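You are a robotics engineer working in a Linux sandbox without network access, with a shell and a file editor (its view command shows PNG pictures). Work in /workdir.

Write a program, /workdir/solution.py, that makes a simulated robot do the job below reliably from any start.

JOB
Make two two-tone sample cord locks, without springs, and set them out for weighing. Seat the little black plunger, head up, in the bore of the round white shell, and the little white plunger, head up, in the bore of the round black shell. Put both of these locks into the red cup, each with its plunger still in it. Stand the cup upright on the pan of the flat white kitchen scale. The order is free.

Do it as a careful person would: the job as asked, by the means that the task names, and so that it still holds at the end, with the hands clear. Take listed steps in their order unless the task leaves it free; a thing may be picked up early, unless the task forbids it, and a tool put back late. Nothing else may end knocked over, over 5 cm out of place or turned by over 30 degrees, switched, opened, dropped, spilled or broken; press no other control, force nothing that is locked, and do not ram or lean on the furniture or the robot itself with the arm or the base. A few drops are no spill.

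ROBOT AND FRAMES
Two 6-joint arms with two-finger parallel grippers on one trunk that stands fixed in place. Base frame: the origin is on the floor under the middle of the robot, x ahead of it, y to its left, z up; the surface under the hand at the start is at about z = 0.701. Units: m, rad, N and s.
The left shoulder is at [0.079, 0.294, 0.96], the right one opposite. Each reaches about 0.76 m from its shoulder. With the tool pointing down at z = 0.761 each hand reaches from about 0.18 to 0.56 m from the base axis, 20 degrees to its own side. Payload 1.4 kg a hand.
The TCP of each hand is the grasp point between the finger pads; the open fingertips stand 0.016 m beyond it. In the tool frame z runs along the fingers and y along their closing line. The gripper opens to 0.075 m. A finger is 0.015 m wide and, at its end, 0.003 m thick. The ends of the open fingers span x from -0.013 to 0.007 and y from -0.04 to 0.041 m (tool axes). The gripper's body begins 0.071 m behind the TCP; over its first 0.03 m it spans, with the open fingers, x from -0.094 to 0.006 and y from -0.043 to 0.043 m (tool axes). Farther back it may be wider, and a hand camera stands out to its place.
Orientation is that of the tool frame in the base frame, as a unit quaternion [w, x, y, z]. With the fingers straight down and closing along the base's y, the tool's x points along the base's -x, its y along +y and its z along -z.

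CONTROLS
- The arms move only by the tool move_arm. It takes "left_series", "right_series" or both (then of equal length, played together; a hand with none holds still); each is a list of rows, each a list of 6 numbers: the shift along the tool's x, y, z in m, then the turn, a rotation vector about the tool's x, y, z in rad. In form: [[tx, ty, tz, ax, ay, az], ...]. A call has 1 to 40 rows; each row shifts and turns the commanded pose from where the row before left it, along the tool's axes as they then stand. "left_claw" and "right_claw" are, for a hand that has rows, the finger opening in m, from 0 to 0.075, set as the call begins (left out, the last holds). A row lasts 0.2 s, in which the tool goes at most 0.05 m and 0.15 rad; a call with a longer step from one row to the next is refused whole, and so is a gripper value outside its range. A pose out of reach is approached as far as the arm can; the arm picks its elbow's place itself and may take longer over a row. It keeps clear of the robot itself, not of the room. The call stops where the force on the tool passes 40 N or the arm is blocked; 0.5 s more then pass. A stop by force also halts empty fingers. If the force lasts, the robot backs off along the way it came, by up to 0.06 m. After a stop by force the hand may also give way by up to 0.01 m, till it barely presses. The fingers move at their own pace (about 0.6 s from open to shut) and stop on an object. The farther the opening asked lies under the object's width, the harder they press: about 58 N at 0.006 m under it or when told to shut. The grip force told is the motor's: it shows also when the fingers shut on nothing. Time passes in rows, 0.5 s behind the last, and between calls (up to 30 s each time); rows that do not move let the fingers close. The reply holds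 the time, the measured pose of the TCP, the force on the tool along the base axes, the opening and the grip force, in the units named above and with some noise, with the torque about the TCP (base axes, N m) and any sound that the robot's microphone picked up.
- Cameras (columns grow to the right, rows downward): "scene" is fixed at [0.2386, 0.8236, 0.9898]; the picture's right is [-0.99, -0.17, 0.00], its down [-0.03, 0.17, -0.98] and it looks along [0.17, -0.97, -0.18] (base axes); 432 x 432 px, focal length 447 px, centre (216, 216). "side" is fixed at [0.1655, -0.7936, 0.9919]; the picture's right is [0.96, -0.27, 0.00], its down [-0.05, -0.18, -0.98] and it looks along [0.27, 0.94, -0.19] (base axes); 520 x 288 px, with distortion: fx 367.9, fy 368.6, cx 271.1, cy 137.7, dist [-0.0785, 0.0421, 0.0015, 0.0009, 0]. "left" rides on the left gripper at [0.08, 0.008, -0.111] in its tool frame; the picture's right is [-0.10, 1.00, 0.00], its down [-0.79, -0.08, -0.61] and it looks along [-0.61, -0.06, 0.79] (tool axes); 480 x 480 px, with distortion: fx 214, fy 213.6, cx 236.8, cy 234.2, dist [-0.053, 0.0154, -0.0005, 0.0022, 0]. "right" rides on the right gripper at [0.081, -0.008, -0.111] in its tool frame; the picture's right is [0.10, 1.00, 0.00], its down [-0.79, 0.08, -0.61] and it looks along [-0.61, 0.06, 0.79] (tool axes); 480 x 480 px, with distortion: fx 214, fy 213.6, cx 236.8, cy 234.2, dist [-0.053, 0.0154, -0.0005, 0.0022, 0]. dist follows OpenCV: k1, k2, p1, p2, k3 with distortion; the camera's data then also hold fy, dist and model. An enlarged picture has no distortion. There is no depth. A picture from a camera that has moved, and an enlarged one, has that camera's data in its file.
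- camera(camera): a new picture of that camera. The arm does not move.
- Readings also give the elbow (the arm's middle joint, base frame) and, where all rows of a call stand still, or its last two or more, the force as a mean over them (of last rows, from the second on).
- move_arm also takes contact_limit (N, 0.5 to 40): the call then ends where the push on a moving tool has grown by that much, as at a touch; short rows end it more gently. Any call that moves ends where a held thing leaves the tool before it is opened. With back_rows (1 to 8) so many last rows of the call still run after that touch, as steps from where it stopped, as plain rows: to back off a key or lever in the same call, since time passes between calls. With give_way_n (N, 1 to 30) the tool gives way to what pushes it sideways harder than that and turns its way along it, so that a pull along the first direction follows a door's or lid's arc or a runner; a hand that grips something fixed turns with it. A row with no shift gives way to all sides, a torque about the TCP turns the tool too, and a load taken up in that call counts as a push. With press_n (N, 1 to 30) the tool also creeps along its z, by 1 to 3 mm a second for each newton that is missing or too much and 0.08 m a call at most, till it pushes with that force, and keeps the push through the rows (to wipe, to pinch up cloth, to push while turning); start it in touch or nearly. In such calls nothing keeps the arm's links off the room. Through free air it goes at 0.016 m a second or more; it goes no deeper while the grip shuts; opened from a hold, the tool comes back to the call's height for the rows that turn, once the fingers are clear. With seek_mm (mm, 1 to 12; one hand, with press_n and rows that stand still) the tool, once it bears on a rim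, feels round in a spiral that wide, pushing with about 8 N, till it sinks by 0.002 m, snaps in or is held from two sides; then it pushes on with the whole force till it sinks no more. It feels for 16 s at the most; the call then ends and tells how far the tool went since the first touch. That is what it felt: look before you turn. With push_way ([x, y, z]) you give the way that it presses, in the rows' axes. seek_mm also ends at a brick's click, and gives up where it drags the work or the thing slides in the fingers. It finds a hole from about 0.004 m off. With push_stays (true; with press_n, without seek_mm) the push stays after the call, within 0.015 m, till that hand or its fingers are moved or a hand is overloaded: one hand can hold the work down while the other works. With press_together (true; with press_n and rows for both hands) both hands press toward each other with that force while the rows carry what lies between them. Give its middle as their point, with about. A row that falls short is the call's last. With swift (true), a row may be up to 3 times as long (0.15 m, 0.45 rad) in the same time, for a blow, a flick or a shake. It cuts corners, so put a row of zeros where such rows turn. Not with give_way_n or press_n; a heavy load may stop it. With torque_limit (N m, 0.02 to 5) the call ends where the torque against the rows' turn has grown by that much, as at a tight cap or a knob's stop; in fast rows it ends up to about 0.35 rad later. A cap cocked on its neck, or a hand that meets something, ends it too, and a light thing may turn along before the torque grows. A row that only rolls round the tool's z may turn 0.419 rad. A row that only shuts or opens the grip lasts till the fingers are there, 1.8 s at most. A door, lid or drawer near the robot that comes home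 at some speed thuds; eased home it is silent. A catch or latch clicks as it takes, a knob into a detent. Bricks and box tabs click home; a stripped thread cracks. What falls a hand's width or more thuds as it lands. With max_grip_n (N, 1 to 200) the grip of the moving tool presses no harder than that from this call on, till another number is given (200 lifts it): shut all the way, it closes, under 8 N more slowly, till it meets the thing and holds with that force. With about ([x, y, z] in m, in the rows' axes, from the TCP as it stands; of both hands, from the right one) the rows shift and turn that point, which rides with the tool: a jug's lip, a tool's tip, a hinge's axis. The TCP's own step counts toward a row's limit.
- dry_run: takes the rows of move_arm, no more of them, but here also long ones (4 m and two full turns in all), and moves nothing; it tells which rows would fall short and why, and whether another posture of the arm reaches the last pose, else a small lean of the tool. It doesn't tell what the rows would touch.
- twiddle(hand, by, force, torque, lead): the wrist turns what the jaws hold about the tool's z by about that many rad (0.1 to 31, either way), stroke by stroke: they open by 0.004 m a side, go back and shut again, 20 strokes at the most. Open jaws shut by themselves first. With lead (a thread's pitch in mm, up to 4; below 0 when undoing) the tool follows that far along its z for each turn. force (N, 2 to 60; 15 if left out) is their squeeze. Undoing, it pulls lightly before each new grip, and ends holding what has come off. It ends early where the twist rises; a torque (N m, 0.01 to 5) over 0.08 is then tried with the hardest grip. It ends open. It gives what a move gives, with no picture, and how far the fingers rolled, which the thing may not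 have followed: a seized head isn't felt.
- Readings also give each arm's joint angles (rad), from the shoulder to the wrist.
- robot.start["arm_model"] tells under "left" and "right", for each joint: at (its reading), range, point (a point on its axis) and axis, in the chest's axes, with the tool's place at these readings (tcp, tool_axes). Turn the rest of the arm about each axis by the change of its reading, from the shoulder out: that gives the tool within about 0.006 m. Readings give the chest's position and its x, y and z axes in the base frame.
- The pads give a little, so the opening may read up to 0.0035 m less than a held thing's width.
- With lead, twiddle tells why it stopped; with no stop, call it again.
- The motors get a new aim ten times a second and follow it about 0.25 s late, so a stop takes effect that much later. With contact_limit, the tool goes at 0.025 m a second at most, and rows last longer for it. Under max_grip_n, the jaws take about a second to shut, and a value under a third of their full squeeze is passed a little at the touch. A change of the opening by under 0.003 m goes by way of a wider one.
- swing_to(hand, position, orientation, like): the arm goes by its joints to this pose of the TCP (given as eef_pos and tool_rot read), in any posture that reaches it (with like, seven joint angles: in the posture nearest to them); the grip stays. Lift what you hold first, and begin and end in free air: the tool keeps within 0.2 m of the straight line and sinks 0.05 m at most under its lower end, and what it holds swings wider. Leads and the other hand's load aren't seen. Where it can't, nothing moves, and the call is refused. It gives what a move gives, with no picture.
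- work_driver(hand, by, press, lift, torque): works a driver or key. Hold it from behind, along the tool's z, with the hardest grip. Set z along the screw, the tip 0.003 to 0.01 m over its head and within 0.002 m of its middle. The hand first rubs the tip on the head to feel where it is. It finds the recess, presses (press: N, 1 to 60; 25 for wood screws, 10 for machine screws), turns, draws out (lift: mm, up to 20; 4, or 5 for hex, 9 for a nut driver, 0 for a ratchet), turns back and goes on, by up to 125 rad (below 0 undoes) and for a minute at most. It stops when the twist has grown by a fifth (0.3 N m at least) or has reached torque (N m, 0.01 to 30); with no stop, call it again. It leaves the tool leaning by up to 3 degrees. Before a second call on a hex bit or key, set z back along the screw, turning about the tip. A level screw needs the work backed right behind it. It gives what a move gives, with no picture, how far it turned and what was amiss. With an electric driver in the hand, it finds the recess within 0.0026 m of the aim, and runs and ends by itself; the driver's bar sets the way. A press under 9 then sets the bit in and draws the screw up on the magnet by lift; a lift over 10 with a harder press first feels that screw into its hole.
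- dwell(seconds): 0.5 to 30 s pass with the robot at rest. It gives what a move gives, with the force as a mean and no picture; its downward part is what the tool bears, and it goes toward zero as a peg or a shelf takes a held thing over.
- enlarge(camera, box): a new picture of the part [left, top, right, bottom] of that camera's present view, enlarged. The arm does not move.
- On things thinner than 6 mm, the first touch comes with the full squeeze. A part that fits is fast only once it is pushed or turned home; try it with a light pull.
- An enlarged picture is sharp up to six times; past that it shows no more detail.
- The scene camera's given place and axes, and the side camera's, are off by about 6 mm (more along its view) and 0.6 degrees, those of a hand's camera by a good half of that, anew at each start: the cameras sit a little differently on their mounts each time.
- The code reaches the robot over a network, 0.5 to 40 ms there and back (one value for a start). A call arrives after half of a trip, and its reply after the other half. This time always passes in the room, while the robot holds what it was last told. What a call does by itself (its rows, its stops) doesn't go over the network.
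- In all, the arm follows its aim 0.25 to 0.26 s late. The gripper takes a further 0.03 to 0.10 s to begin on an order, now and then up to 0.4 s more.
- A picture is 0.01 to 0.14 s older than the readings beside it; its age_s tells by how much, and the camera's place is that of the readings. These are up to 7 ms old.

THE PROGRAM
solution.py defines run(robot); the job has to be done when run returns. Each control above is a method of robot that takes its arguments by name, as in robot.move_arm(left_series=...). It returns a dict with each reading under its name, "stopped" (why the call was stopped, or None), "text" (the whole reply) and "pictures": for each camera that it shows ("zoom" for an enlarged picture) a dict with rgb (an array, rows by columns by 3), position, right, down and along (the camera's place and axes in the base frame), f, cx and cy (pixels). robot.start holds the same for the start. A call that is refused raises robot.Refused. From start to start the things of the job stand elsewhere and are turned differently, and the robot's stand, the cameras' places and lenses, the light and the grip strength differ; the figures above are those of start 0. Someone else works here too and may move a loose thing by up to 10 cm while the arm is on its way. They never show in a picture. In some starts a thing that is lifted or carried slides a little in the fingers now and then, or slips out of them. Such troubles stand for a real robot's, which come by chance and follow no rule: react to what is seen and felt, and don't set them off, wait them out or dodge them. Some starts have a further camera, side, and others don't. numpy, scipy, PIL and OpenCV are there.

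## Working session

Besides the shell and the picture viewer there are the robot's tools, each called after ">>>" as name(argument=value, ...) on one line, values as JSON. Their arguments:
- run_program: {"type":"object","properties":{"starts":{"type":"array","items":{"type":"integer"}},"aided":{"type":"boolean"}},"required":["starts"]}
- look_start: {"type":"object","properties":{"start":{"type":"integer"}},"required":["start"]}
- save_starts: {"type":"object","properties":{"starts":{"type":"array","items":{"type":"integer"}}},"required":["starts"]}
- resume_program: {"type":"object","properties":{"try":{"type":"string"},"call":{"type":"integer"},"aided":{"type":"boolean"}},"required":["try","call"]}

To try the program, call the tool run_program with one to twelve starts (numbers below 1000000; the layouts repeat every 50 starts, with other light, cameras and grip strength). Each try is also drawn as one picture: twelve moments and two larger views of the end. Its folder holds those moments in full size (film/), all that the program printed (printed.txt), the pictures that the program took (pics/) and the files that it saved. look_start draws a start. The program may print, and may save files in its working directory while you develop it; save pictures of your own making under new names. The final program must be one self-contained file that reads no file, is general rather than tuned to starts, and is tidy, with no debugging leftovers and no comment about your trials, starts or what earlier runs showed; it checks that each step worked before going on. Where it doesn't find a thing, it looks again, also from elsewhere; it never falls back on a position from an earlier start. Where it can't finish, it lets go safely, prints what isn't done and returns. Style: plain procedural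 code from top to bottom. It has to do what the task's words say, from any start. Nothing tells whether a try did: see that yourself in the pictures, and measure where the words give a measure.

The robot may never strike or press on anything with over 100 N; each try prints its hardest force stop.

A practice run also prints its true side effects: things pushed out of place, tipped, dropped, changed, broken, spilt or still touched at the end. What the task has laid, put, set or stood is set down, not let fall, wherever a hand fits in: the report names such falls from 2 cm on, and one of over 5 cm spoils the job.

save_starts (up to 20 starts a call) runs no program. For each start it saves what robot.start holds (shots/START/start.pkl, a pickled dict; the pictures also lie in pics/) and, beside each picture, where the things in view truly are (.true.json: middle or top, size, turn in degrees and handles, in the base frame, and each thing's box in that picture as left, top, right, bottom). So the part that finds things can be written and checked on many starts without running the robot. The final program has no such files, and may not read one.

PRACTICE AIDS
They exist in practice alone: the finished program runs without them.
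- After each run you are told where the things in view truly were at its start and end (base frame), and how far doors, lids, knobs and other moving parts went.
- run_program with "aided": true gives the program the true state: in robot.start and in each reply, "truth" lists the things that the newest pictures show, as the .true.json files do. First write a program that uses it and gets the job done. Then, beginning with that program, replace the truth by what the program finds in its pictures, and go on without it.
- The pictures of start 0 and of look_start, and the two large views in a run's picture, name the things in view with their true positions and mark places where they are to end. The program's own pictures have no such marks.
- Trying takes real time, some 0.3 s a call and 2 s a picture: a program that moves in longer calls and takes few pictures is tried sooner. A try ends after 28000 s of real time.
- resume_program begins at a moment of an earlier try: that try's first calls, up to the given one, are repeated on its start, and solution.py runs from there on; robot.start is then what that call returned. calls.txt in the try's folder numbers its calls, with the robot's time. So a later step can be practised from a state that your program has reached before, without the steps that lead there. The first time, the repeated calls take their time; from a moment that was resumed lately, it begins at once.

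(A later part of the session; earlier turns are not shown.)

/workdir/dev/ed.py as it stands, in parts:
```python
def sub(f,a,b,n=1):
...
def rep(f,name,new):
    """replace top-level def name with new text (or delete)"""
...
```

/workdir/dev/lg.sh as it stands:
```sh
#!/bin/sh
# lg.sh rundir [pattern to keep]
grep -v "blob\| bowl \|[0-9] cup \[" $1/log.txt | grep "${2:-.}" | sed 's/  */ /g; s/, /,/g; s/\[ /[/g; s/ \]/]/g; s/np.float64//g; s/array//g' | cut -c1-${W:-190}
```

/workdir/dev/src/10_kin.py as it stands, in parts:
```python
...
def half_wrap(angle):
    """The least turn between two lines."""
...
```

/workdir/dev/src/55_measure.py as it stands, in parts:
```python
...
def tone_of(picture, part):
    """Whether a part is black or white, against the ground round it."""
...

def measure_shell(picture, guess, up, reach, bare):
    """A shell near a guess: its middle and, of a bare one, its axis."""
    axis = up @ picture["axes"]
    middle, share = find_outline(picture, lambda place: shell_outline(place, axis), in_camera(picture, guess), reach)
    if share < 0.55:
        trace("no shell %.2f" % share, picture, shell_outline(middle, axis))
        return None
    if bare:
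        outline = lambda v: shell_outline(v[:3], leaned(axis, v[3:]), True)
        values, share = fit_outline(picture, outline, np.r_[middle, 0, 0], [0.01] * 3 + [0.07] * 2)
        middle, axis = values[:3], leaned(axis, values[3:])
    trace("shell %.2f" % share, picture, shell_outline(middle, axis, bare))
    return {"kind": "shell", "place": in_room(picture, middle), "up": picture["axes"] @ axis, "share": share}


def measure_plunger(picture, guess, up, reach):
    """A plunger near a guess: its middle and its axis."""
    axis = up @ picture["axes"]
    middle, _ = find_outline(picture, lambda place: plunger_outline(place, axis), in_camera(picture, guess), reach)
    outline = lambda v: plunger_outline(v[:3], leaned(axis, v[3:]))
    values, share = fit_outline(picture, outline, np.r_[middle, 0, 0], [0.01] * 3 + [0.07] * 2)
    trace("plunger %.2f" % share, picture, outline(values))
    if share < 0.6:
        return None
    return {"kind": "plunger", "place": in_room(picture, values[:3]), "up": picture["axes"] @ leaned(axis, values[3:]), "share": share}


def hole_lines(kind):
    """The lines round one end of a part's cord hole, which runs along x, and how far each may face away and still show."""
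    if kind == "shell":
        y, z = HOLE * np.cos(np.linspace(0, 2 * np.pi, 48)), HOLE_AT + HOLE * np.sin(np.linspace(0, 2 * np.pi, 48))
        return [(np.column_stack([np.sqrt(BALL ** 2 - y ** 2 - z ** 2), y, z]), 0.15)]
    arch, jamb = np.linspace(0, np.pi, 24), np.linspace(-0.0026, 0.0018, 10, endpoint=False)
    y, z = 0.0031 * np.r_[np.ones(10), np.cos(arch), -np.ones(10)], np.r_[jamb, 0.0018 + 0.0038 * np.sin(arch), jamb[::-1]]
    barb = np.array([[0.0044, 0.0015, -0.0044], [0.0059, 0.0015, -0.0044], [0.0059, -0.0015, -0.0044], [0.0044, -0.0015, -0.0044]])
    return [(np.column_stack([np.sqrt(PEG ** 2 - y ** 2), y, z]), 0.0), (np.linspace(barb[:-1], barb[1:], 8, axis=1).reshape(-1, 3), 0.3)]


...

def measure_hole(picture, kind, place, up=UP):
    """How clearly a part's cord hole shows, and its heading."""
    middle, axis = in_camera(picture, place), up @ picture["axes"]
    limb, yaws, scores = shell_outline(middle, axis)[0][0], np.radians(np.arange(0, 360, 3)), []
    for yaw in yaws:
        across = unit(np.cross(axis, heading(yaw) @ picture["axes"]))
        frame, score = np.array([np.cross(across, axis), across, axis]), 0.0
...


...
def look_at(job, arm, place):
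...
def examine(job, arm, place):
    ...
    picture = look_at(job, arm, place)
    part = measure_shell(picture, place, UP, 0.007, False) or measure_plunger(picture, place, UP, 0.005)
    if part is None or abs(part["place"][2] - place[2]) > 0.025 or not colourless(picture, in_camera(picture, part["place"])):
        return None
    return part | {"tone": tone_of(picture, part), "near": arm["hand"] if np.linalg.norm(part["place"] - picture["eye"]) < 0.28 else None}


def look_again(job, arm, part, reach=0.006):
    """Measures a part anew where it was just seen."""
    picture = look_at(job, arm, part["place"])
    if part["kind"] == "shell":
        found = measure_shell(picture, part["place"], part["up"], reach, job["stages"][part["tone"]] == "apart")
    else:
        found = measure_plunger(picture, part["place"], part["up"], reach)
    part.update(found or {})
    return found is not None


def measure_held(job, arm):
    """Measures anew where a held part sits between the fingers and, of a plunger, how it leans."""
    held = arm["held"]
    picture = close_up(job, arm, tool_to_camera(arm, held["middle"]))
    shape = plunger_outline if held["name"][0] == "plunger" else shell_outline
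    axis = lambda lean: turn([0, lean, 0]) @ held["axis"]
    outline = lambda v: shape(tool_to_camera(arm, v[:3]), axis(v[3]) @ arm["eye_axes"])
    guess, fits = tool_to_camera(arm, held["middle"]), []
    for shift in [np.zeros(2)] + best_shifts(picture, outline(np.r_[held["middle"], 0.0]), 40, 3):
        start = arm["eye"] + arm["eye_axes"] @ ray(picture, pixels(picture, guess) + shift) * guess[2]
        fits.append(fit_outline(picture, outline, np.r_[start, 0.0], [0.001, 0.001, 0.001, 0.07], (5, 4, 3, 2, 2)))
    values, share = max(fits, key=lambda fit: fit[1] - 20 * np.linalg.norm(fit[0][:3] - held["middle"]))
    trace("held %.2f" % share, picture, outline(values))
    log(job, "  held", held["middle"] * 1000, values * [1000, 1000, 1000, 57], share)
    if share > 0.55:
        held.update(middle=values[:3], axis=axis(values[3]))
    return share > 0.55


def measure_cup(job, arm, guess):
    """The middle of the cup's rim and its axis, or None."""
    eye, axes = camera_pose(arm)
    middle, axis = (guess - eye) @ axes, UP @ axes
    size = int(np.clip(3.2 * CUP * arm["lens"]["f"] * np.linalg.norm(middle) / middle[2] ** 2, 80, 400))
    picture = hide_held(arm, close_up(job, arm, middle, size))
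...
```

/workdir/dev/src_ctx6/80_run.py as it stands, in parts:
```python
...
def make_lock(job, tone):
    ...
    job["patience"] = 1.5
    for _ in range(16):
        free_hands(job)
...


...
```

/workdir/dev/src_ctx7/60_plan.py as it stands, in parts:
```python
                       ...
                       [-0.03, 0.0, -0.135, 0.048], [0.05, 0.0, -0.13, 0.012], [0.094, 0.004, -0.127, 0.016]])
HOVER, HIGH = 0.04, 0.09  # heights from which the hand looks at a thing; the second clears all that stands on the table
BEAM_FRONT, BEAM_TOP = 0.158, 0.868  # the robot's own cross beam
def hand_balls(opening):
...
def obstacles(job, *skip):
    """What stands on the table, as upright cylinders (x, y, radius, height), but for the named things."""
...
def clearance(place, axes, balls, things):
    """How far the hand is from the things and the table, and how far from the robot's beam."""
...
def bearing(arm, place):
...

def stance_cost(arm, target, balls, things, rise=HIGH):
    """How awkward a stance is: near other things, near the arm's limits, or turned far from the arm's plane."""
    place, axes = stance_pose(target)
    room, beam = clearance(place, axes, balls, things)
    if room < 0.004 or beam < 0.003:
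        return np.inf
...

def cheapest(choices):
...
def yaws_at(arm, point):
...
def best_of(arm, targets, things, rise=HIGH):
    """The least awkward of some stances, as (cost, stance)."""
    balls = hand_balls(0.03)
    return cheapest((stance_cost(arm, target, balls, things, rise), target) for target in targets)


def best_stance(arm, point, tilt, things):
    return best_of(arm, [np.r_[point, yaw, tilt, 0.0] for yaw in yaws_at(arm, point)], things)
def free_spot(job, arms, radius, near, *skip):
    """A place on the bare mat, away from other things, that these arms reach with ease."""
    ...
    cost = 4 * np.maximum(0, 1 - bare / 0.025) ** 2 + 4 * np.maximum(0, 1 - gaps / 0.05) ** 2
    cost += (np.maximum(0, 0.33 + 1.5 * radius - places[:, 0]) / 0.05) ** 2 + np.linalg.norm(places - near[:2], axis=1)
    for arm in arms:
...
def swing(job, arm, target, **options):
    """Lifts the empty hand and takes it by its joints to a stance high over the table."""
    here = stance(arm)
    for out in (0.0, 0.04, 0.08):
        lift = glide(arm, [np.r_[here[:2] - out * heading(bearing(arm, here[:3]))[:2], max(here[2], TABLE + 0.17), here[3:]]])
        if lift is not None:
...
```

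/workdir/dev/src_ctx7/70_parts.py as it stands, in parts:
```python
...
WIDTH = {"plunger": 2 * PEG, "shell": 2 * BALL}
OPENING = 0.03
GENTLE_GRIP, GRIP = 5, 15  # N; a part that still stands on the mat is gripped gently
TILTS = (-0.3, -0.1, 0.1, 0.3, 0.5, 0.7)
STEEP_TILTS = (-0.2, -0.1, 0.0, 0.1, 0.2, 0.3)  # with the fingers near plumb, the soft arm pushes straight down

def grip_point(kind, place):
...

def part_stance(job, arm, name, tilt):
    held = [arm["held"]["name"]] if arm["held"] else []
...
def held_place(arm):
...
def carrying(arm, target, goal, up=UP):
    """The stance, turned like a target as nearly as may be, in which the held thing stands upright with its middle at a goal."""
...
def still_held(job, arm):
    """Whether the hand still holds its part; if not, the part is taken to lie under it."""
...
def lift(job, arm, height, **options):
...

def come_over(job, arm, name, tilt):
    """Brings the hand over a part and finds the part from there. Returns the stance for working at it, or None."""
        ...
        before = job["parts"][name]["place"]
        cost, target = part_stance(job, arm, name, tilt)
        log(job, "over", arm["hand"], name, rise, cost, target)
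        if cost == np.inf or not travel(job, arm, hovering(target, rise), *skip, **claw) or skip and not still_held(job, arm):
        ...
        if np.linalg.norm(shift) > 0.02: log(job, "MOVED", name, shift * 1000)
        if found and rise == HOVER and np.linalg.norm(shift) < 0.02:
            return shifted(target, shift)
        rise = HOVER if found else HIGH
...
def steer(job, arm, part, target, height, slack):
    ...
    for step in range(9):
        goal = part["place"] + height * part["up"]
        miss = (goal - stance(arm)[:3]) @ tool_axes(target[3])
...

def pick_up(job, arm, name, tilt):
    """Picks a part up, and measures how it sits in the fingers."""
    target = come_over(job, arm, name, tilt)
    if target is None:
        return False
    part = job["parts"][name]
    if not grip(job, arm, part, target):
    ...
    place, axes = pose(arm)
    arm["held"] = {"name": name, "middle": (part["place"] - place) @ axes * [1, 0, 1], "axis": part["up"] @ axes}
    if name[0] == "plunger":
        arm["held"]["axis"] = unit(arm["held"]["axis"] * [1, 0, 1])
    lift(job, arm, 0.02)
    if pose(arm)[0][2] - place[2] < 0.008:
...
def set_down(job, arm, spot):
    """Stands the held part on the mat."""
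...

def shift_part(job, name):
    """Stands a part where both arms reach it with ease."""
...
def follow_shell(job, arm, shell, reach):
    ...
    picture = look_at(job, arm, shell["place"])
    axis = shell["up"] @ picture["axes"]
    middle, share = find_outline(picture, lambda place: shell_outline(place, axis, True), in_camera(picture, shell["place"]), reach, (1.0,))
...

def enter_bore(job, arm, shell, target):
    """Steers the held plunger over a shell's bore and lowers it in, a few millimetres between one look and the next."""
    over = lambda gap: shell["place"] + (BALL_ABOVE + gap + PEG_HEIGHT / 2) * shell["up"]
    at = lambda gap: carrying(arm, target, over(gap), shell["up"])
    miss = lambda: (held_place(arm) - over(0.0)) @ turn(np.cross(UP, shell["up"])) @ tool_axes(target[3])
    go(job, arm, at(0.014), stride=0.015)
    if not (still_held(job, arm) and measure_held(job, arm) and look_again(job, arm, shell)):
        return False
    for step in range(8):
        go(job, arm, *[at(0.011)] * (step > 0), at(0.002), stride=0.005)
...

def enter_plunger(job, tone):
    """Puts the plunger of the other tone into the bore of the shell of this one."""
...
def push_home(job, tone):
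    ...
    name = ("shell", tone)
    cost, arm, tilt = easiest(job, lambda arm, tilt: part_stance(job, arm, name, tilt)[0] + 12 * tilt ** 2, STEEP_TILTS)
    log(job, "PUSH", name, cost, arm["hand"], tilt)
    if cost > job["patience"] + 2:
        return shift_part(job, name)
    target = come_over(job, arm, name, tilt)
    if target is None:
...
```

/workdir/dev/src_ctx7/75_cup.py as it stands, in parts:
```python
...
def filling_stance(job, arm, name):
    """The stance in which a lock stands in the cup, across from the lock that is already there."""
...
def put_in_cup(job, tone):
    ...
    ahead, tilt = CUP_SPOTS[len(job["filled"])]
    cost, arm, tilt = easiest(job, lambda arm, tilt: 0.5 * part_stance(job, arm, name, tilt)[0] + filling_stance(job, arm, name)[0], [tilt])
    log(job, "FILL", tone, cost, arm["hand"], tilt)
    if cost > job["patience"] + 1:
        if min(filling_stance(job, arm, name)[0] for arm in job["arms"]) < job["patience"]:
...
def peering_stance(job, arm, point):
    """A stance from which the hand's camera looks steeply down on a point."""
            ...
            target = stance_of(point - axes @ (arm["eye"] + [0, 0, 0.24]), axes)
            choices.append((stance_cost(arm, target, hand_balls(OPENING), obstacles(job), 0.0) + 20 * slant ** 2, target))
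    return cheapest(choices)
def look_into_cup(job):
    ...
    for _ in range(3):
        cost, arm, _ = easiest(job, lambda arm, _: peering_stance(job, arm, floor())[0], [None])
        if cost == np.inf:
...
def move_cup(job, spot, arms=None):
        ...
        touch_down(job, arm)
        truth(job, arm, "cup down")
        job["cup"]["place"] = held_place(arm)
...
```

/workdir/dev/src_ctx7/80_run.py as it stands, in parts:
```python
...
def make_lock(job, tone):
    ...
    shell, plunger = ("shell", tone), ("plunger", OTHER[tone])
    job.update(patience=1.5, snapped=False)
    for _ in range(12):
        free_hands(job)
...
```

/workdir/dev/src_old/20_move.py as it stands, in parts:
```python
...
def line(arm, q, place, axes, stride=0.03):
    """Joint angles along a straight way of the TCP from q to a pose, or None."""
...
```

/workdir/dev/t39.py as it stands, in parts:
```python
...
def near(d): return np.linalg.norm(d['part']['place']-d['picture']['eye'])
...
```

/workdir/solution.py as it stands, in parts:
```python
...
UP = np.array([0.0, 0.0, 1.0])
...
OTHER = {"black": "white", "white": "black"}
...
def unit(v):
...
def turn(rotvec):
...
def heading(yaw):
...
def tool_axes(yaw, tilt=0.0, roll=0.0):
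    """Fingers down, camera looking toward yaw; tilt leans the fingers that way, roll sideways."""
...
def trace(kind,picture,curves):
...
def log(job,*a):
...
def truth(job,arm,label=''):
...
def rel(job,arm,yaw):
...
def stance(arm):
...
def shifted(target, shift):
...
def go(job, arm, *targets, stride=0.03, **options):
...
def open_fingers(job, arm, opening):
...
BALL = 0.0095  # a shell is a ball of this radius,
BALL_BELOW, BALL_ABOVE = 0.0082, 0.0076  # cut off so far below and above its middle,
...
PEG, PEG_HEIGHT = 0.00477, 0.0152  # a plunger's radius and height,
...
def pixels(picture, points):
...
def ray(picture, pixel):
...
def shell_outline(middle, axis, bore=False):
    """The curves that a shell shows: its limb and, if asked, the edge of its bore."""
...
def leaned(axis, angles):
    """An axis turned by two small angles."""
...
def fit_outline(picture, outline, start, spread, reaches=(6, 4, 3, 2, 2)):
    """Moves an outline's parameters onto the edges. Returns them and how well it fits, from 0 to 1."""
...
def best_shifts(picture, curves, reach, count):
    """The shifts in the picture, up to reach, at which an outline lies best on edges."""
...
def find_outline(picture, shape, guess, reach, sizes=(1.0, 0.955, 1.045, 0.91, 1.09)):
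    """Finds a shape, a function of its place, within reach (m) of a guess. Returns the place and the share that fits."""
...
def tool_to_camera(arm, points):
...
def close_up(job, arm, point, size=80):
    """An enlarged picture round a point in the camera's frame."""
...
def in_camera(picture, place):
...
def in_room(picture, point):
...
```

```bash
cd /workdir; python3 - <<'E'
exec(open('/workdir/dev/ed.py').read())
f='55_measure.py'
rep(f,'measure_shell','''
def measure_shell(picture, guess, reach, bare):
    """A shell near a guess: its middle and, of a bare one, its axis."""
    axis = UP @ picture["axes"]
    middle, share = find_outline(picture, lambda place: shell_outline(place, axis), in_camera(picture, guess), reach)
    if share < 0.55:
        trace("no shell %.2f" % share, picture, shell_outline(middle, axis))
        return None
    if bare:
        outline = lambda v: shell_outline(v[:3], leaned(axis, v[3:]), True)
        values, share = fit_outline(picture, outline, np.r_[middle, 0, 0], [0.01] * 3 + [0.07] * 2)
        middle, axis = values[:3], leaned(axis, values[3:])
    trace("shell %.2f" % share, picture, shell_outline(middle, axis, bare))
    return {"kind": "shell", "place": in_room(picture, middle), "up": picture["axes"] @ axis, "share": share}
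''')
sub(f,'def measure_plunger(picture, guess, up, reach):','def measure_plunger(picture, guess, reach):')
sub(f,'''    axis = up @ picture["axes"]
    middle, _ = find_outline(picture, lambda place: plunger_outline''','''    axis = UP @ picture["axes"]
    middle, _ = find_outline(picture, lambda place: plunger_outline''')
sub(f,'measure_shell(picture, place, UP, 0.007, False) or measure_plunger(picture, place, UP, 0.005)','measure_shell(picture, place, 0.007, False) or measure_plunger(picture, place, 0.005)')
sub(f,'''    return part | {"tone": tone_of(picture, part), "near": arm["hand"] if np.linalg.norm(part["place"] - picture["eye"]) < 0.28 else None}''',
'''    near = np.linalg.norm(part["place"] - picture["eye"]) < 0.28
    return part | {"tone": tone_of(picture, part), "near": arm["hand"] if near else None, "clearness": 0.0, "hole": 0.0}''')
sub(f,'def measure_hole(picture, kind, place, up=UP):','def measure_hole(picture, kind, middle, axis):')
sub(f,'''    middle, axis = in_camera(picture, place), up @ picture["axes"]
    limb, yaws''','''    limb, yaws''')
sub(f,'''def hole_lines(''','''CLEAR = 0.002  # by how much edge the heading of a cord hole has to beat the next best


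def hole_lines(''')
rep(f,'look_again','''
def look_again(job, arm, part, reach=0.006):
    """Measures a part anew where it was just seen, and the heading of its cord hole where that shows."""
    picture = look_at(job, arm, part["place"])
    if part["kind"] == "shell":
        found = measure_shell(picture, part["place"], reach, job["stages"][part["tone"]] == "apart")
    else:
        found = measure_plunger(picture, part["place"], reach)
    if found is None:
        return False
    clearness, hole = measure_hole(picture, part["kind"], in_camera(picture, found["place"]), found["up"] @ picture["axes"])
    log(job, "    hole", part["kind"], round(1000 * clearness, 1), round(57.3 * hole), "rel", round(57.3 * half_wrap(hole - stance(arm)[3])))
    if clearness > min(CLEAR, part["clearness"]):
        found.update(clearness=clearness, hole=hole)
    part.update(found)
    return True
''')
rep(f,'measure_held','''
def measure_held(job, arm):
    """Measures anew where a held part sits between the fingers and, of a plunger, how it leans and is turned."""
    held = arm["held"]
    picture = close_up(job, arm, tool_to_camera(arm, held["middle"]))
    shape = plunger_outline if held["name"][0] == "plunger" else shell_outline
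    axis = lambda lean: turn([0, lean, 0]) @ held["axis"]
    outline = lambda v: shape(tool_to_camera(arm, v[:3]), axis(v[3]) @ arm["eye_axes"])
    guess, fits = tool_to_camera(arm, held["middle"]), []
    for shift in [np.zeros(2)] + best_shifts(picture, outline(np.r_[held["middle"], 0.0]), 40, 3):
        start = arm["eye"] + arm["eye_axes"] @ ray(picture, pixels(picture, guess) + shift) * guess[2]
        fits.append(fit_outline(picture, outline, np.r_[start, 0.0], [0.001, 0.001, 0.001, 0.07], (5, 4, 3, 2, 2)))
    values, share = max(fits, key=lambda fit: fit[1] - 20 * np.linalg.norm(fit[0][:3] - held["middle"]))
    trace("held %.2f" % share, picture, outline(values))
    log(job, "  held", held["middle"] * 1000, values * [1000, 1000, 1000, 57], share)
    if share < 0.55:
        return False
    clearness, hole = measure_hole(picture, held["name"][0], tool_to_camera(arm, values[:3]), axis(values[3]) @ arm["eye_axes"])
    log(job, "    held hole", round(1000 * clearness, 1), round(57.3 * half_wrap(hole - stance(arm)[3])), "was", round(57.3 * half_wrap(held["hole"])))
    held.update(middle=values[:3], axis=axis(values[3]) if abs(values[3]) > 0.09 else held["axis"])
    if clearness > CLEAR:
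        held["hole"] = hole - stance(arm)[3]
    return True
''')
f='60_plan.py'
rep(f,'best_stance','''
def best_stance(arm, point, tilt, things, extra=lambda yaw: 0.0):
    """The least awkward stance with the fingertips at a point, given an extra cost for each yaw, as (cost, stance)."""
    choices = [(extra(yaw), np.r_[point, yaw, tilt, 0.0]) for yaw in yaws_at(arm, point)]
    return cheapest((cost if cost == np.inf else cost + best_of(arm, [target], things)[0], target) for cost, target in choices)
''')
sub(f,'''    balls = hand_balls(0.03)
    return cheapest((stance_cost(arm, target, balls, things, rise), target) for target in targets)''','''    return cheapest((stance_cost(arm, target, things, rise), target) for target in targets)''')
sub(f,'def stance_cost(arm, target, balls, things, rise=HIGH):','def stance_cost(arm, target, things, rise=HIGH):')
sub(f,'''    room, beam = clearance(place, axes, balls, things)
    if room''','''    room, beam = clearance(place, axes, hand_balls(OPENING), things)
    if room''')
sub(f,'cost + best_of(arm, [target], things)[0], target)','cost + stance_cost(arm, target, things), target)')
sub(f,'HOVER, HIGH =','OPENING = 0.03\nHOVER, HIGH =')
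sub(f,' + np.linalg.norm(places - near[:2], axis=1)',' + (np.linalg.norm(places - near[:2], axis=1) / 0.25) ** 2')
sub('75_cup.py','stance_cost(arm, target, hand_balls(OPENING), obstacles(job), 0.0)','stance_cost(arm, target, obstacles(job), 0.0)')
sub('75_cup.py','''easiest(job, lambda arm, tilt: 0.5 * part_stance(job, arm, name, tilt)[0] + filling_stance(job, arm, name)[0], [tilt])''','''easiest(job, lambda arm, tilt: 0.5 * part_stance(job, arm, name, tilt)[0] + filling_stance(job, arm, name)[0], 0, [tilt])''')
sub('75_cup.py','peering_stance(job, arm, floor())[0], [None])','peering_stance(job, arm, floor())[0], 0, [0.0])')
sub('75_cup.py','return shift_part(job, name)','return shift_part(job, name, job["arms"])')
sub('75_cup.py','''    here = stance(arm)
    go(job, arm, shifted(here, 0.035 * UP - 0.012 * heading(here[3])), shifted(here, HIGH * UP - 0.04 * heading(here[3])), stride=0.015)
''','''    truth(job, arm, "cup opened %s" % (stance(arm)[:3] * 1000).round())
    lift(job, arm, HOVER)
    truth(job, arm, "cup left %s" % (stance(arm)[:3] * 1000).round())
    go(job, arm, shifted(stance(arm), (HIGH - HOVER) * UP - 0.02 * heading(stance(arm)[3])))
''')
sub('75_cup.py','''truth(job, arm, "cup down")''','''truth(job, arm, "cup down %s" % (stance(arm)[:3] * 1000).round())''')
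f='70_parts.py'
sub(f,'OPENING = 0.03\n','')
sub(f,'''TILTS = (-0.3, -0.1, 0.1, 0.3, 0.5, 0.7)
STEEP_TILTS = (-0.2, -0.1, 0.0, 0.1, 0.2, 0.3)  # with the fingers near plumb, the soft arm pushes straight down''',
'''STEEP_TILTS = (0.0, 0.1, -0.1, 0.2, -0.2, 0.3)  # with the fingers near plumb, the soft arm pushes straight down
TILTS = STEEP_TILTS + (-0.3, 0.5, 0.7)''')
rep(f,'part_stance','''
def part_stance(job, arm, name, tilt, extra=lambda yaw: 0.0):
    held = [arm["held"]["name"]] if arm["held"] else []
    return best_stance(arm, grip_point(name[0], job["parts"][name]["place"]), tilt, obstacles(job, name, *held), extra)
''')
rep(f,'easiest','''
def easiest(job, cost_of, plumbness, tilts=TILTS):
    """The arm and the tilt for which something costs least, as (cost, arm, tilt). Plumbness is the price of tilting."""
    best = (np.inf, job["arms"][0], 0.0)
    for tilt in tilts:
        for arm in job["arms"]:
            price = plumbness * tilt ** 2 + 0.2 * arm["parked"]
            if price < best[0]:
                best = cheapest([best, (price + cost_of(arm, tilt), arm, tilt)])
    return best
''')
sub(f,'def come_over(job, arm, name, tilt):','def come_over(job, arm, name, tilt, extra=lambda yaw: 0.0):')
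sub(f,'cost, target = part_stance(job, arm, name, tilt)\n        log(job, "over"','cost, target = part_stance(job, arm, name, tilt, extra)\n        log(job, "over"')
sub(f,'np.linalg.norm(shift) < 0.02:\n','np.linalg.norm(shift) < 0.02 and extra(target[3]) < np.inf:\n')
sub(f,'goal = part["place"] + height * part["up"]','goal = part["place"] + height * UP')
sub(f,'def pick_up(job, arm, name, tilt):','def pick_up(job, arm, name, tilt, extra=lambda yaw: 0.0):')
sub(f,'''    target = come_over(job, arm, name, tilt)
    if target is None:
        return False
    part =''','''    target = come_over(job, arm, name, tilt, extra)
    if target is None:
        return False
    part =''')
sub(f,'''"axis": part["up"] @ axes}
    if name[0] == "plunger":
        arm["held"]["axis"] = unit(arm["held"]["axis"] * [1, 0, 1])
''','''"axis": unit(UP @ axes * [1, 0, 1]),
                   "hole": part["hole"] - stance(arm)[3]}
    part["clearness"] = 0.0
''')
rep(f,'shift_part','''
def shift_part(job, name, takers):
    """Stands a part where these arms reach it with ease."""
    def cost_of(arm, tilt):
        return part_stance(job, arm, name, tilt)[0] + best_stance(arm, grip_point(name[0], spots[arm["hand"]]), tilt, obstacles(job, name))[0]

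    spots = {arm["hand"]: free_spot(job, takers + [arm], BALL, job["parts"][name]["place"], name) for arm in job["arms"]}
    cost, arm, tilt = easiest(job, cost_of, 2)
    log(job, "SHIFT", name, spots[arm["hand"]], cost, arm["hand"], tilt)
    job["patience"] += 2
    if cost < np.inf and pick_up(job, arm, name, tilt):
        set_down(job, arm, spots[arm["hand"]])
''')
sub(f,'axis = shell["up"] @ picture["axes"]','axis = UP @ picture["axes"]')
sub(f,'''    over = lambda gap: shell["place"] + (BALL_ABOVE + gap + PEG_HEIGHT / 2) * shell["up"]
    at = lambda gap: carrying(arm, target, over(gap), shell["up"])
    miss = lambda: (held_place(arm) - over(0.0)) @ turn(np.cross(UP, shell["up"])) @ tool_axes(target[3])
''','''    over = lambda gap: shell["place"] + (BALL_ABOVE + gap + PEG_HEIGHT / 2) * UP
    at = lambda gap: carrying(arm, target + [0, 0, 0, twist_left(arm, shell, target[3]), 0, 0], over(gap))
    miss = lambda: (held_place(arm) - over(0.0)) @ tool_axes(target[3])
''')
sub(f,'''    if not (still_held(job, arm) and measure_held(job, arm) and look_again(job, arm, shell)):
        return False
''','''    if not (still_held(job, arm) and measure_held(job, arm) and look_again(job, arm, shell)) or abs(twist_left(arm, shell, target[3])) > 0.4:
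        return False
''')
sub(f,'''def enter_bore(''','''def twist_left(arm, shell, yaw):
    """How far the hand has to turn from a yaw for the held plunger's barbs to line up with a shell's cord hole."""
    return half_wrap(shell["hole"] - arm["held"]["hole"] - yaw)


def enter_bore(''')
rep(f,'enter_plunger','''
def find_hole(job, arm, name, tilt):
    """Looks at a part from one side after another until its cord hole shows clearly."""
    yaws = []
    for _ in range(3):
        target = come_over(job, arm, name, tilt, lambda yaw: sum(6 * max(0, 1 - abs(half_wrap(yaw - other)) / 0.8) for other in yaws))
        if target is None or job["parts"][name]["clearness"] >= CLEAR:
            return
        yaws.append(target[3])
    job["parts"][name]["clearness"] = CLEAR


def entering_cost(job, arm, tone, tilt, yaw):
    """The cost of the stance in which a plunger, if gripped at a yaw, enters its shell with the cord holes in line."""
    names = ("shell", tone), ("plunger", OTHER[tone])
    shell, plunger = (job["parts"][name] for name in names)
    point = grip_point("shell", shell["place"])
    aside = half_wrap(yaw + shell["hole"] - plunger["hole"] - bearing(arm, point))
    targets = [np.r_[point, bearing(arm, point) + way, tilt, 0.0] for way in (aside, aside - np.sign(aside) * np.pi) if abs(way) < 1.9]
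    return best_of(arm, targets, obstacles(job, *names))[0] + 0.4 * np.sin(yaw - plunger["hole"]) ** 2


def enter_plunger(job, tone):
    """Puts the plunger of the other tone into the bore of the shell of this one, turned so that its barbs can latch."""
    shell, plunger = ("shell", tone), ("plunger", OTHER[tone])
    unclear = [name for name in (shell, plunger) if job["parts"][name]["clearness"] < CLEAR]

    def cost_of(arm, tilt):
        if unclear:
            return sum(part_stance(job, arm, name, tilt)[0] for name in (shell, plunger))
        return part_stance(job, arm, plunger, tilt, lambda yaw: entering_cost(job, arm, tone, tilt, yaw))[0]

    alone, picker, _ = easiest(job, lambda arm, tilt: part_stance(job, arm, plunger, tilt)[0], 12)
    cost, arm, tilt = easiest(job, cost_of, 12)
    log(job, "SEAT", tone, unclear, alone, cost, arm["hand"], tilt)
    if cost > alone + job["patience"]:
        return shift_part(job, shell, [picker])
    for name in unclear:
        find_hole(job, arm, name, tilt)
    if unclear or not pick_up(job, arm, plunger, tilt, lambda yaw: entering_cost(job, arm, tone, tilt, yaw)):
        return
    twist = lambda yaw: abs(twist_left(arm, job["parts"][shell], yaw))
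    for _ in range(4):
        target = come_over(job, arm, shell, tilt, lambda yaw: (twist(yaw) / 0.15) ** 2 if twist(yaw) < 0.25 else np.inf)
        if target is None:
            return
        if enter_bore(job, arm, job["parts"][shell], target):
            open_fingers(job, arm, OPENING)
            lift(job, arm, 0.02)
            log(job, "  LET GO", rel(job, arm, target[3]))
            del job["parts"][plunger]
            job["stages"][tone] = "entered"
            return
        lift(job, arm, 0.025)
        if not still_held(job, arm):
            return
''')
sub(f,'''easiest(job, lambda arm, tilt: part_stance(job, arm, name, tilt)[0] + 12 * tilt ** 2, STEEP_TILTS)''','''easiest(job, lambda arm, tilt: part_stance(job, arm, name, tilt)[0], 12, STEEP_TILTS)''')
sub(f,'''        return shift_part(job, name)
    target''','''        return shift_part(job, name, job["arms"])
    target''')
sub('80_run.py','patience=1.5','patience=2')
sub('80_run.py','range(12)','range(16)')
sub('75_cup.py','job["patience"] + 1:','job["patience"] + 0.5:')
E
grep -n '"up"\]' dev/src/70_parts.py; dev/mk.sh dev/none.py; python3 -m pyflakes solution.py 2>&1 | head
```

```text
127:        log(job, "  miss", miss * 1000, part["up"] * 57, part["share"])
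python3.13: No module named pyflakes
```

```bash
cd /workdir; cat > dev/chk.py <<'E'
import dis,builtins,sys,types
src=open(sys.argv[1] if len(sys.argv)>1 else '/workdir/solution.py').read();g={};code=compile(src,'solution','exec');exec(code,g);used=set()
def walk(c):
    for i in dis.get_instructions(c):
        if i.opname in('LOAD_GLOBAL','LOAD_NAME'):
            used.add(i.argval)
            if i.argval not in g and not hasattr(builtins,i.argval): print('UNDEFINED',i.argval,c.co_name)
    for k in c.co_consts:
        if isinstance(k,types.CodeType): walk(k)
walk(code);print('unused:',[n for n in g if n not in used and not n.startswith('__')])
E
python3 dev/chk.py
```

```text
unused: ['time', 'SEATED', 'run']
```

>>> run_program(starts=[10,11,12,14], aided=true)

```text
start 10: the program ran to its end; ended at 334 s after 312 calls; force stops 0; side effects: none; picture: runs/044_start10/film.png
truly, at the start (base frame, m): cord lock plunger middle [0.4, 0.125, 0.709], turned -18.0 degrees; shell bore top [0.374, 0.22, 0.702], turned -7.0 degrees; cord lock plunger middle [0.419, -0.004, 0.709], turned -129.0 degrees; shell bore top [0.326, 0.039, 0.702], turned 23.0 degrees; cord lock shell middle [0.326, 0.039, 0.709], turned 23.0 degrees; red cup for rejects middle [0.507, 0.196, 0.734], turned 168.0 degrees; cord lock shell middle [0.374, 0.22, 0.709], turned -7.0 degrees; kitchen scale pan top [0.708, 0.16, 0.719], turned -90.0 degrees; captive push button middle [0.509, 0.351, 0.724], slid to -0.0 (shut 0.0, open 0.003); cord lock middle [0.508, 0.329, 0.718], turned 20.0 degrees; cord lock middle [0.509, 0.351, 0.717], turned -157.0 degrees; cord lock middle [0.523, 0.309, 0.718], turned -3.0 degrees; cord lock middle [0.513, 0.376, 0.718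], turned 151.0 degrees; cord lock middle [0.541, 0.309, 0.718], turned -14.0 degrees; cord lock middle [0.539, 0.348, 0.718], turned 122.0 degrees; cord lock middle [0.532, 0.374, 0.718], turned 180.0 degrees
truly, at the end (base frame, m): cord lock plunger middle [0.694, 0.152, 0.733], turned 56.0 degrees; shell bore top [0.694, 0.152, 0.724], turned 59.0 degrees; cord lock plunger middle [0.704, 0.171, 0.733], turned -42.0 degrees; shell bore top [0.704, 0.171, 0.724], turned 145.0 degrees; cord lock shell middle [0.704, 0.171, 0.731], turned 145.0 degrees; red cup for rejects middle [0.697, 0.157, 0.752], turned 176.0 degrees; cord lock shell middle [0.694, 0.152, 0.731], turned 59.0 degrees; kitchen scale pan top [0.708, 0.16, 0.719], turned -90.0 degrees; captive push button middle [0.509, 0.351, 0.724], slid to -0.0 (shut 0.0, open 0.003); cord lock middle [0.513, 0.376, 0.718], turned 151.0 degrees; cord lock middle [0.509, 0.351, 0.717], turned -157.0 degrees; cord lock middle [0.508, 0.329, 0.718], turned 20.0 degrees; cord lock middle [0.527, 0.398, 0.718], turned -66.0 degrees; cord lock middle [0.532, 0.374, 0.718], turned 180.0 degrees; cord lock middle [0.523, 0.309, 0.718], turned -3.0 degrees; captive push button middle [0.543, 0.353, 0.722], slid to -0.0 (shut 0.0, open 0.003)
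truly, parts that move: captive push button slides from 0 (shut) to 3 (open) mm: -0 at the start, -0 to -0 on the way, -0 at the end; kitchen scale tare button slides from 0 (shut) to 2 (open) mm: -0 at the start, -0 to -0 on the way, -0 at the end

start 11: the program ran to its end; ended at 524 s after 339 calls; force stops 0; side effects: none; picture: runs/044_start11/film.png
truly, at the start (base frame, m): cord lock plunger middle [0.396, -0.046, 0.709], turned -180.0 degrees; shell bore top [0.23, 0.154, 0.702], turned -173.0 degrees; cord lock plunger middle [0.353, 0.014, 0.709], turned 17.0 degrees; shell bore top [0.25, 0.228, 0.702], turned 165.0 degrees; cord lock shell middle [0.25, 0.228, 0.709], turned 165.0 degrees; red cup for rejects middle [0.473, 0.197, 0.734], turned 91.0 degrees; cord lock shell middle [0.23, 0.154, 0.709], turned -173.0 degrees; kitchen scale pan top [0.658, 0.16, 0.719], turned -90.0 degrees; captive push button middle [0.459, 0.35, 0.724], slid to -0.0 (shut 0.0, open 0.003); cord lock middle [0.458, 0.329, 0.718], turned 20.0 degrees; cord lock middle [0.459, 0.35, 0.717], turned -157.0 degrees; cord lock middle [0.473, 0.309, 0.718], turned -3.0 degrees; captive push button middle [0.472, 0.317, 0.716], slid to -0.0 (shut 0.0, open 0.003); cord lock middle [0.463, 0.376, 0.718], turned 151.0 degrees; captive push button middle [0.46, 0.383, 0.717], slid to -0.0 (shut 0.0, open 0.003); cord lock middle [0.491, 0.309, 0.718], turned -14.0 degrees
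truly, at the end (base frame, m): cord lock plunger middle [0.396, -0.046, 0.709], turned -180.0 degrees; shell bore top [0.316, 0.021, 0.702], turned -146.0 degrees; cord lock plunger middle [0.478, 0.216, 0.715], turned 148.0 degrees; shell bore top [0.478, 0.216, 0.706], turned -30.0 degrees; cord lock shell middle [0.478, 0.216, 0.713], turned -30.0 degrees; red cup for rejects middle [0.473, 0.201, 0.734], turned 92.0 degrees; cord lock shell middle [0.316, 0.021, 0.709], turned -146.0 degrees; kitchen scale pan top [0.658, 0.16, 0.719], turned -90.0 degrees; kitchen scale tare button middle [0.554, 0.105, 0.72], slid to -0.0 (shut 0.0, open 0.002); kitchen scale middle [0.64, 0.16, 0.71], turned -90.0 degrees; cord lock middle [0.491, 0.309, 0.718], turned -14.0 degrees; cord lock middle [0.528, 0.321, 0.718], turned -38.0 degrees; cord lock middle [0.473, 0.309, 0.718], turned -3.0 degrees; captive push button middle [0.493, 0.316, 0.716], slid to -0.0 (shut 0.0, open 0.003); small spring middle [0.485, 0.042, 0.703], turned -31.0 degrees; cord lock middle [0.508, 0.331, 0.718], turned -173.0 degrees
truly, parts that move: captive push button slides from 0 (shut) to 3 (open) mm: -0 at the start, -0 to -0 on the way, -0 at the end; kitchen scale tare button slides from 0 (shut) to 2 (open) mm: -0 at the start, -0 to -0 on the way, -0 at the end
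CAP

start 12: the program ran to its end; ended at 278 s after 268 calls; force stops 0; side effects: none; picture: runs/044_start12/film.png
truly, at the start (base frame, m): cord lock plunger middle [0.36, -0.022, 0.709], turned 104.0 degrees; shell bore top [0.356, 0.17, 0.702], turned -40.0 degrees; cord lock plunger middle [0.261, -0.037, 0.709], turned 9.0 degrees; shell bore top [0.395, 0.102, 0.702], turned 139.0 degrees; cord lock shell middle [0.395, 0.102, 0.709], turned 139.0 degrees; red cup for rejects middle [0.51, 0.09, 0.734], turned -90.0 degrees; cord lock shell middle [0.356, 0.17, 0.709], turned -40.0 degrees; kitchen scale pan top [0.708, 0.06, 0.719], turned -90.0 degrees; captive push button middle [0.509, 0.25, 0.724], slid to -0.0 (shut 0.0, open 0.003); cord lock middle [0.508, 0.229, 0.718], turned 20.0 degrees; cord lock middle [0.509, 0.25, 0.717], turned -157.0 degrees; cord lock middle [0.523, 0.209, 0.718], turned -3.0 degrees; cord lock middle [0.513, 0.276, 0.718], turned 151.0 degrees; cord lock middle [0.532, 0.274, 0.718], turned 180.0 degrees; cord lock middle [0.541, 0.209, 0.718], turned -14.0 degrees; cord lock middle [0.539, 0.248, 0.718], turned 122.0 degrees
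truly, at the end (base frame, m): cord lock plunger middle [0.693, 0.06, 0.733], turned 128.0 degrees; shell bore top [0.693, 0.06, 0.724], turned -53.0 degrees; cord lock plunger middle [0.713, 0.047, 0.733], turned -47.0 degrees; shell bore top [0.713, 0.047, 0.724], turned 138.0 degrees; cord lock shell middle [0.713, 0.047, 0.731], turned 138.0 degrees; red cup for rejects middle [0.703, 0.056, 0.752], turned -100.0 degrees; cord lock shell middle [0.693, 0.06, 0.731], turned -53.0 degrees; kitchen scale pan top [0.708, 0.06, 0.719], turned -90.0 degrees; cord lock middle [0.513, 0.276, 0.718], turned 151.0 degrees; cord lock middle [0.527, 0.298, 0.718], turned -66.0 degrees; cord lock middle [0.509, 0.25, 0.717], turned -157.0 degrees; cord lock middle [0.532, 0.274, 0.718], turned 180.0 degrees; cord lock middle [0.508, 0.229, 0.718], turned 20.0 degrees; cord lock middle [0.561, 0.306, 0.718], turned -26.0 degrees; cord lock middle [0.55, 0.283, 0.717], turned 16.0 degrees; cord lock middle [0.539, 0.248, 0.718], turned 122.0 degrees
truly, parts that move: captive push button slides from 0 (shut) to 3 (open) mm: -0 at the start, -0 to -0 on the way, -0 at the end; kitchen scale tare button slides from 0 (shut) to 2 (open) mm: -0 at the start, -0 to -0 on the way, -0 at the end
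Not done: a plunger seems to lie loose in the cup.

start 14: the program ran to its end; ended at 355 s after 306 calls; force stops 0; side effects: none; picture: runs/044_start14/film.png
truly, at the start (base frame, m): cord lock plunger middle [0.392, -0.095, 0.709], turned 44.0 degrees; shell bore top [0.328, 0.167, 0.702], turned -57.0 degrees; cord lock plunger middle [0.341, -0.051, 0.709], turned -107.0 degrees; shell bore top [0.255, 0.074, 0.702], turned -133.0 degrees; cord lock shell middle [0.255, 0.074, 0.709], turned -133.0 degrees; red cup for rejects middle [0.46, 0.14, 0.734], turned -90.0 degrees; cord lock shell middle [0.328, 0.167, 0.709], turned -57.0 degrees; kitchen scale pan top [0.658, 0.11, 0.719], turned -90.0 degrees; cord lock middle [0.458, 0.279, 0.718], turned 20.0 degrees; cord lock middle [0.473, 0.259, 0.718], turned -3.0 degrees; cord lock middle [0.459, 0.3, 0.717], turned -157.0 degrees; cord lock middle [0.463, 0.326, 0.718], turned 151.0 degrees; cord lock middle [0.491, 0.259, 0.718], turned -14.0 degrees; captive push button middle [0.493, 0.303, 0.722], slid to -0.0 (shut 0.0, open 0.003); cord lock middle [0.489, 0.298, 0.718], turned 122.0 degrees; captive push button middle [0.493, 0.266, 0.716], slid to -0.0 (shut 0.0, open 0.003)
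truly, at the end (base frame, m): shell bore top [0.64, 0.11, 0.724], turned -22.0 degrees; cord lock plunger middle [0.659, 0.112, 0.733], turned -55.0 degrees; shell bore top [0.659, 0.112, 0.724], turned -59.0 degrees; cord lock shell middle [0.659, 0.112, 0.731], turned -59.0 degrees; red cup for rejects middle [0.645, 0.111, 0.752], turned -81.0 degrees; cord lock shell middle [0.64, 0.11, 0.731], turned -22.0 degrees; kitchen scale pan top [0.658, 0.11, 0.719], turned -90.0 degrees; cord lock middle [0.463, 0.326, 0.718], turned 151.0 degrees; cord lock middle [0.477, 0.348, 0.718], turned -66.0 degrees; cord lock middle [0.459, 0.3, 0.717], turned -157.0 degrees; cord lock middle [0.482, 0.324, 0.718], turned 180.0 degrees; cord lock middle [0.458, 0.279, 0.718], turned 20.0 degrees; captive push button middle [0.5, 0.333, 0.724], slid to -0.0 (shut 0.0, open 0.003); captive push button middle [0.493, 0.303, 0.722], slid to -0.0 (shut 0.0, open 0.003); cord lock middle [0.5, 0.333, 0.717], turned 16.0 degrees; cord lock middle [0.489, 0.298, 0.718], turned 122.0 degrees
truly, parts that move: captive push button slides from 0 (shut) to 3 (open) mm: -0 at the start, -0 to -0 on the way, -0 at the end; kitchen scale tare button slides from 0 (shut) to 2 (open) mm: -0 at the start, -0 to -0 on the way, -0 at the end
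Not done: a plunger seems to lie loose in the cup.
```

```bash
cd /workdir; for s in 10 12 14; do echo == $s; W=150 dev/lg.sh runs/044_start$s "SEAT\|SHIFT\|OVER\|LET GO\|SNAPPED\|pushed\|held hole\|LOST\|MOVED\|STUCK\|OFF\|cup down\|cup opened\|cup left\|in cup\|rest\|TRUTH peer" | sed '/TRUTH cup/s/\(pl\|sh\)\[[^]]*\]\/[0-9]* *//g'; done
```

```text
== 10
 23.2 #25 SEAT black [('shell','black'),('plunger','white')] 1.048 1.048 right 0.200
 61.4 #29 SEAT black [] 0.885 1.019 right 0.200
 85.9 #39 held hole 0.500 83 was -8
 89.0 #41 held hole 0.400 -85 was -8
105.7 #52 held hole 1.200 -86 was -8
109.2 #55 OVER 1 [-0.5 0.4 -2.9] T[-1 -0 -18] t 0 0 d-178
124.0 #61 LET GO T[0 0 -7] t 0 0 d174
154.6 #66 pushed 5 [1.3 -1.4 -14.4] T[-1 1 -6] t 1 0 d173
156.6 #67 pushed 10 [1.3 -1.1 -10.6] T[0 0 -2] t 1 1 d173
158.6 #68 SNAPPED True T[0 0 -2] t 0 0 d173
171.9 #73 held hole 0.200 74 was 62
184.3 #75 SEAT white [('shell','white'),('plunger','black')] 0.000 0.180 left 0.100
200.1 #80 SEAT white [] 0.009 0.717 left 0.200
215.3 #85 held hole 1.300 12 was 12
218.2 #87 held hole 0.000 87 was 12
231.1 #96 OVER 7 [-1.2 -0.6 3.7] T[-1 -2 -12] t 2 5 d-3
236.9 #97 LET GO T[1 -0 -2] t 0 0 d-3
249.4 #100 pushed 5 [-1.9 -0.4 -8.2] T[0 0 -2] t 1 0 d-3
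251.6 #101 pushed 10 [-1.5 0.3 -8.6] T[0 0 -3] t 1 0 d-3
253.4 #102 SNAPPED True T[0 0 -2] t 0 0 d-2
269.5 #109 held hole 4.000 11 was 10
287.9 #113 TRUTH peer pl[499,185,715]/0 pl[509,203,715]/0 sh[509,203,713]/0 re[501,190,734]/0 sh[499,185,713]/0
287.9 #113 in cup white 1.000 [-6. 2.]
287.9 #113 in cup black 0.815 [13. -7.5]
287.9 #113 rest 0.250
323.2 #117 TRUTH cup down [693. 136. 772.] re[696,157,753]/3 
325.2 #117 TRUTH cup opened [694. 135. 773.] re[697,157,752]/0 
326.3 #117 TRUTH cup left [686. 136. 782.] re[697,157,752]/0 
329.0 #118 OFF True [-14. 1. 7.] [-0.29 -0.18 57.]
== 12
 22.9 #29 SEAT black [('shell','black'),('plunger','white')] 0.129 0.395 left 0.100
 57.5 #34 SEAT black [] 0.068 1.491 left 0.000
 74.4 #40 held hole 0.900 64 was 70
 78.4 #42 held hole 1.200 68 was 70
 80.0 #44 OVER 0 [0.2 -0.2 -2.2] T[1 1 -19] t 4 0 d-180
 89.0 #47 LET GO T[-0 -1 -7] t 0 0 d176
100.5 #50 pushed 5 [-1.6 -1.4 -7.4] T[0 0 -2] t 1 1 d175
102.3 #51 SNAPPED True T[0 0 -2] t 0 0 d175
116.2 #56 held hole 0.600 -2 was -2
125.2 #58 SEAT white [('shell','white'),('plunger','black')] 0.326 0.497 left 0.100
140.6 #63 SEAT white [] 0.276 0.448 left 0.100
157.4 #69 held hole 1.100 -9 was -12
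161.2 #71 held hole 0.400 -9 was -12
177.7 #82 held hole 0.400 90 was -12
179.3 #84 OVER 0 [0.2 0.1 -2.5] T[0 1 -19] t 1 0 d-178
186.4 #86 LET GO T[-1 0 -2] t 0 0 d-179
196.1 #89 pushed 5 [0.5 1.2 -7.4] T[-0 -1 -2] t 1 0 d-179
198.2 #90 pushed 10 [0.7 0.9 -7.7] T[0 0 -3] t 0 0 d-179
200.1 #91 SNAPPED True T[0 0 -2] t 0 0 d-179
212.8 #96 held hole 3.900 -14 was -14
229.2 #100 TRUTH peer pl[497,95,715]/0 pl[518,86,715]/0 sh[518,86,713]/0 re[505,93,734]/0 sh[497,95,713]/0
229.2 #100 in cup white 0.785 [2. 7.5]
229.2 #100 in cup black 0.519 [-7. -13.]
229.2 #100 rest 164.000
265.4 #104 TRUTH cup down [702. 95. 773.] re[702,56,755]/6 
267.5 #104 TRUTH cup opened [702. 95. 774.] re[704,56,752]/0 
268.7 #104 TRUTH cup left [693. 98. 778.] re[703,56,752]/0 
271.8 #105 OFF True [-7. -0. 8.] [-0.68 -0.25 57.]
== 14
 23.6 #24 SEAT black [('shell','black'),('plunger','white')] 0.425 0.684 right 0.100
 63.9 #28 SEAT black [] 0.123 0.481 right 0.100
 83.1 #36 held hole 1.200 -12 was -12
 86.6 #38 held hole 0.500 -12 was -12
 88.2 #40 OVER 0 [-0.2 0.2 -2.6] T[0 0 -18] t 1 0 d2
 96.2 #42 LET GO T[0 0 -7] t 0 0 d4
124.6 #48 pushed 5 [0.4 -0.7 -9.1] T[0 0 -2] t 0 0 d4
126.6 #49 SNAPPED True T[0 0 -2] t 0 0 d4
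142.1 #56 held hole 3.600 -56 was -56
152.7 #58 SEAT white [('shell','white'),('plunger','black')] 1.116 3.532 left 0.500
152.7 #58 SHIFT ('shell','white') [0.33 0.02 0.7] 0.196 left 0.300
181.3 #65 held hole 4.600 -22 was -22
191.2 #65 SEAT white [('shell','white'),('plunger','black')] 1.116 1.598 right 0.000
215.4 #69 SEAT white [] 1.466 2.712 right 0.000
233.1 #75 held hole 0.300 -89 was -89
239.2 #77 held hole 0.400 -83 was -89
250.6 #85 OVER 6 [-0.4 -0.6 -1.8] T[-1 -0 -16] t 6 0 d-1
257.2 #88 held hole 0.100 -71 was -89
260.4 #91 OVER 1 [0.9 -0.2 -1.4] T[1 0 -16] t 4 0 d-1
270.1 #94 LET GO T[0 0 -2] t 0 0 d0
292.1 #102 held hole 4.800 -24 was -24
308.8 #106 TRUTH peer pl[447,142,715]/0 pl[466,146,715]/0 sh[466,146,713]/0 re[452,143,734]/0 sh[447,142,713]/0
308.8 #106 in cup white 0.712 [-1.5 4.]
308.8 #106 in cup black 0.548 [2.5 -14.]
308.8 #106 rest 150.750
343.8 #110 TRUTH cup down [631. 76. 767.] re[646,111,754]/5 
345.9 #110 TRUTH cup opened [632. 75. 769.] re[647,111,752]/0 
347.1 #110 TRUTH cup left [622. 78. 779.] re[645,111,752]/0 
349.9 #111 OFF True [-13. 1. 4.] [0.31 -0.65 57.]
```

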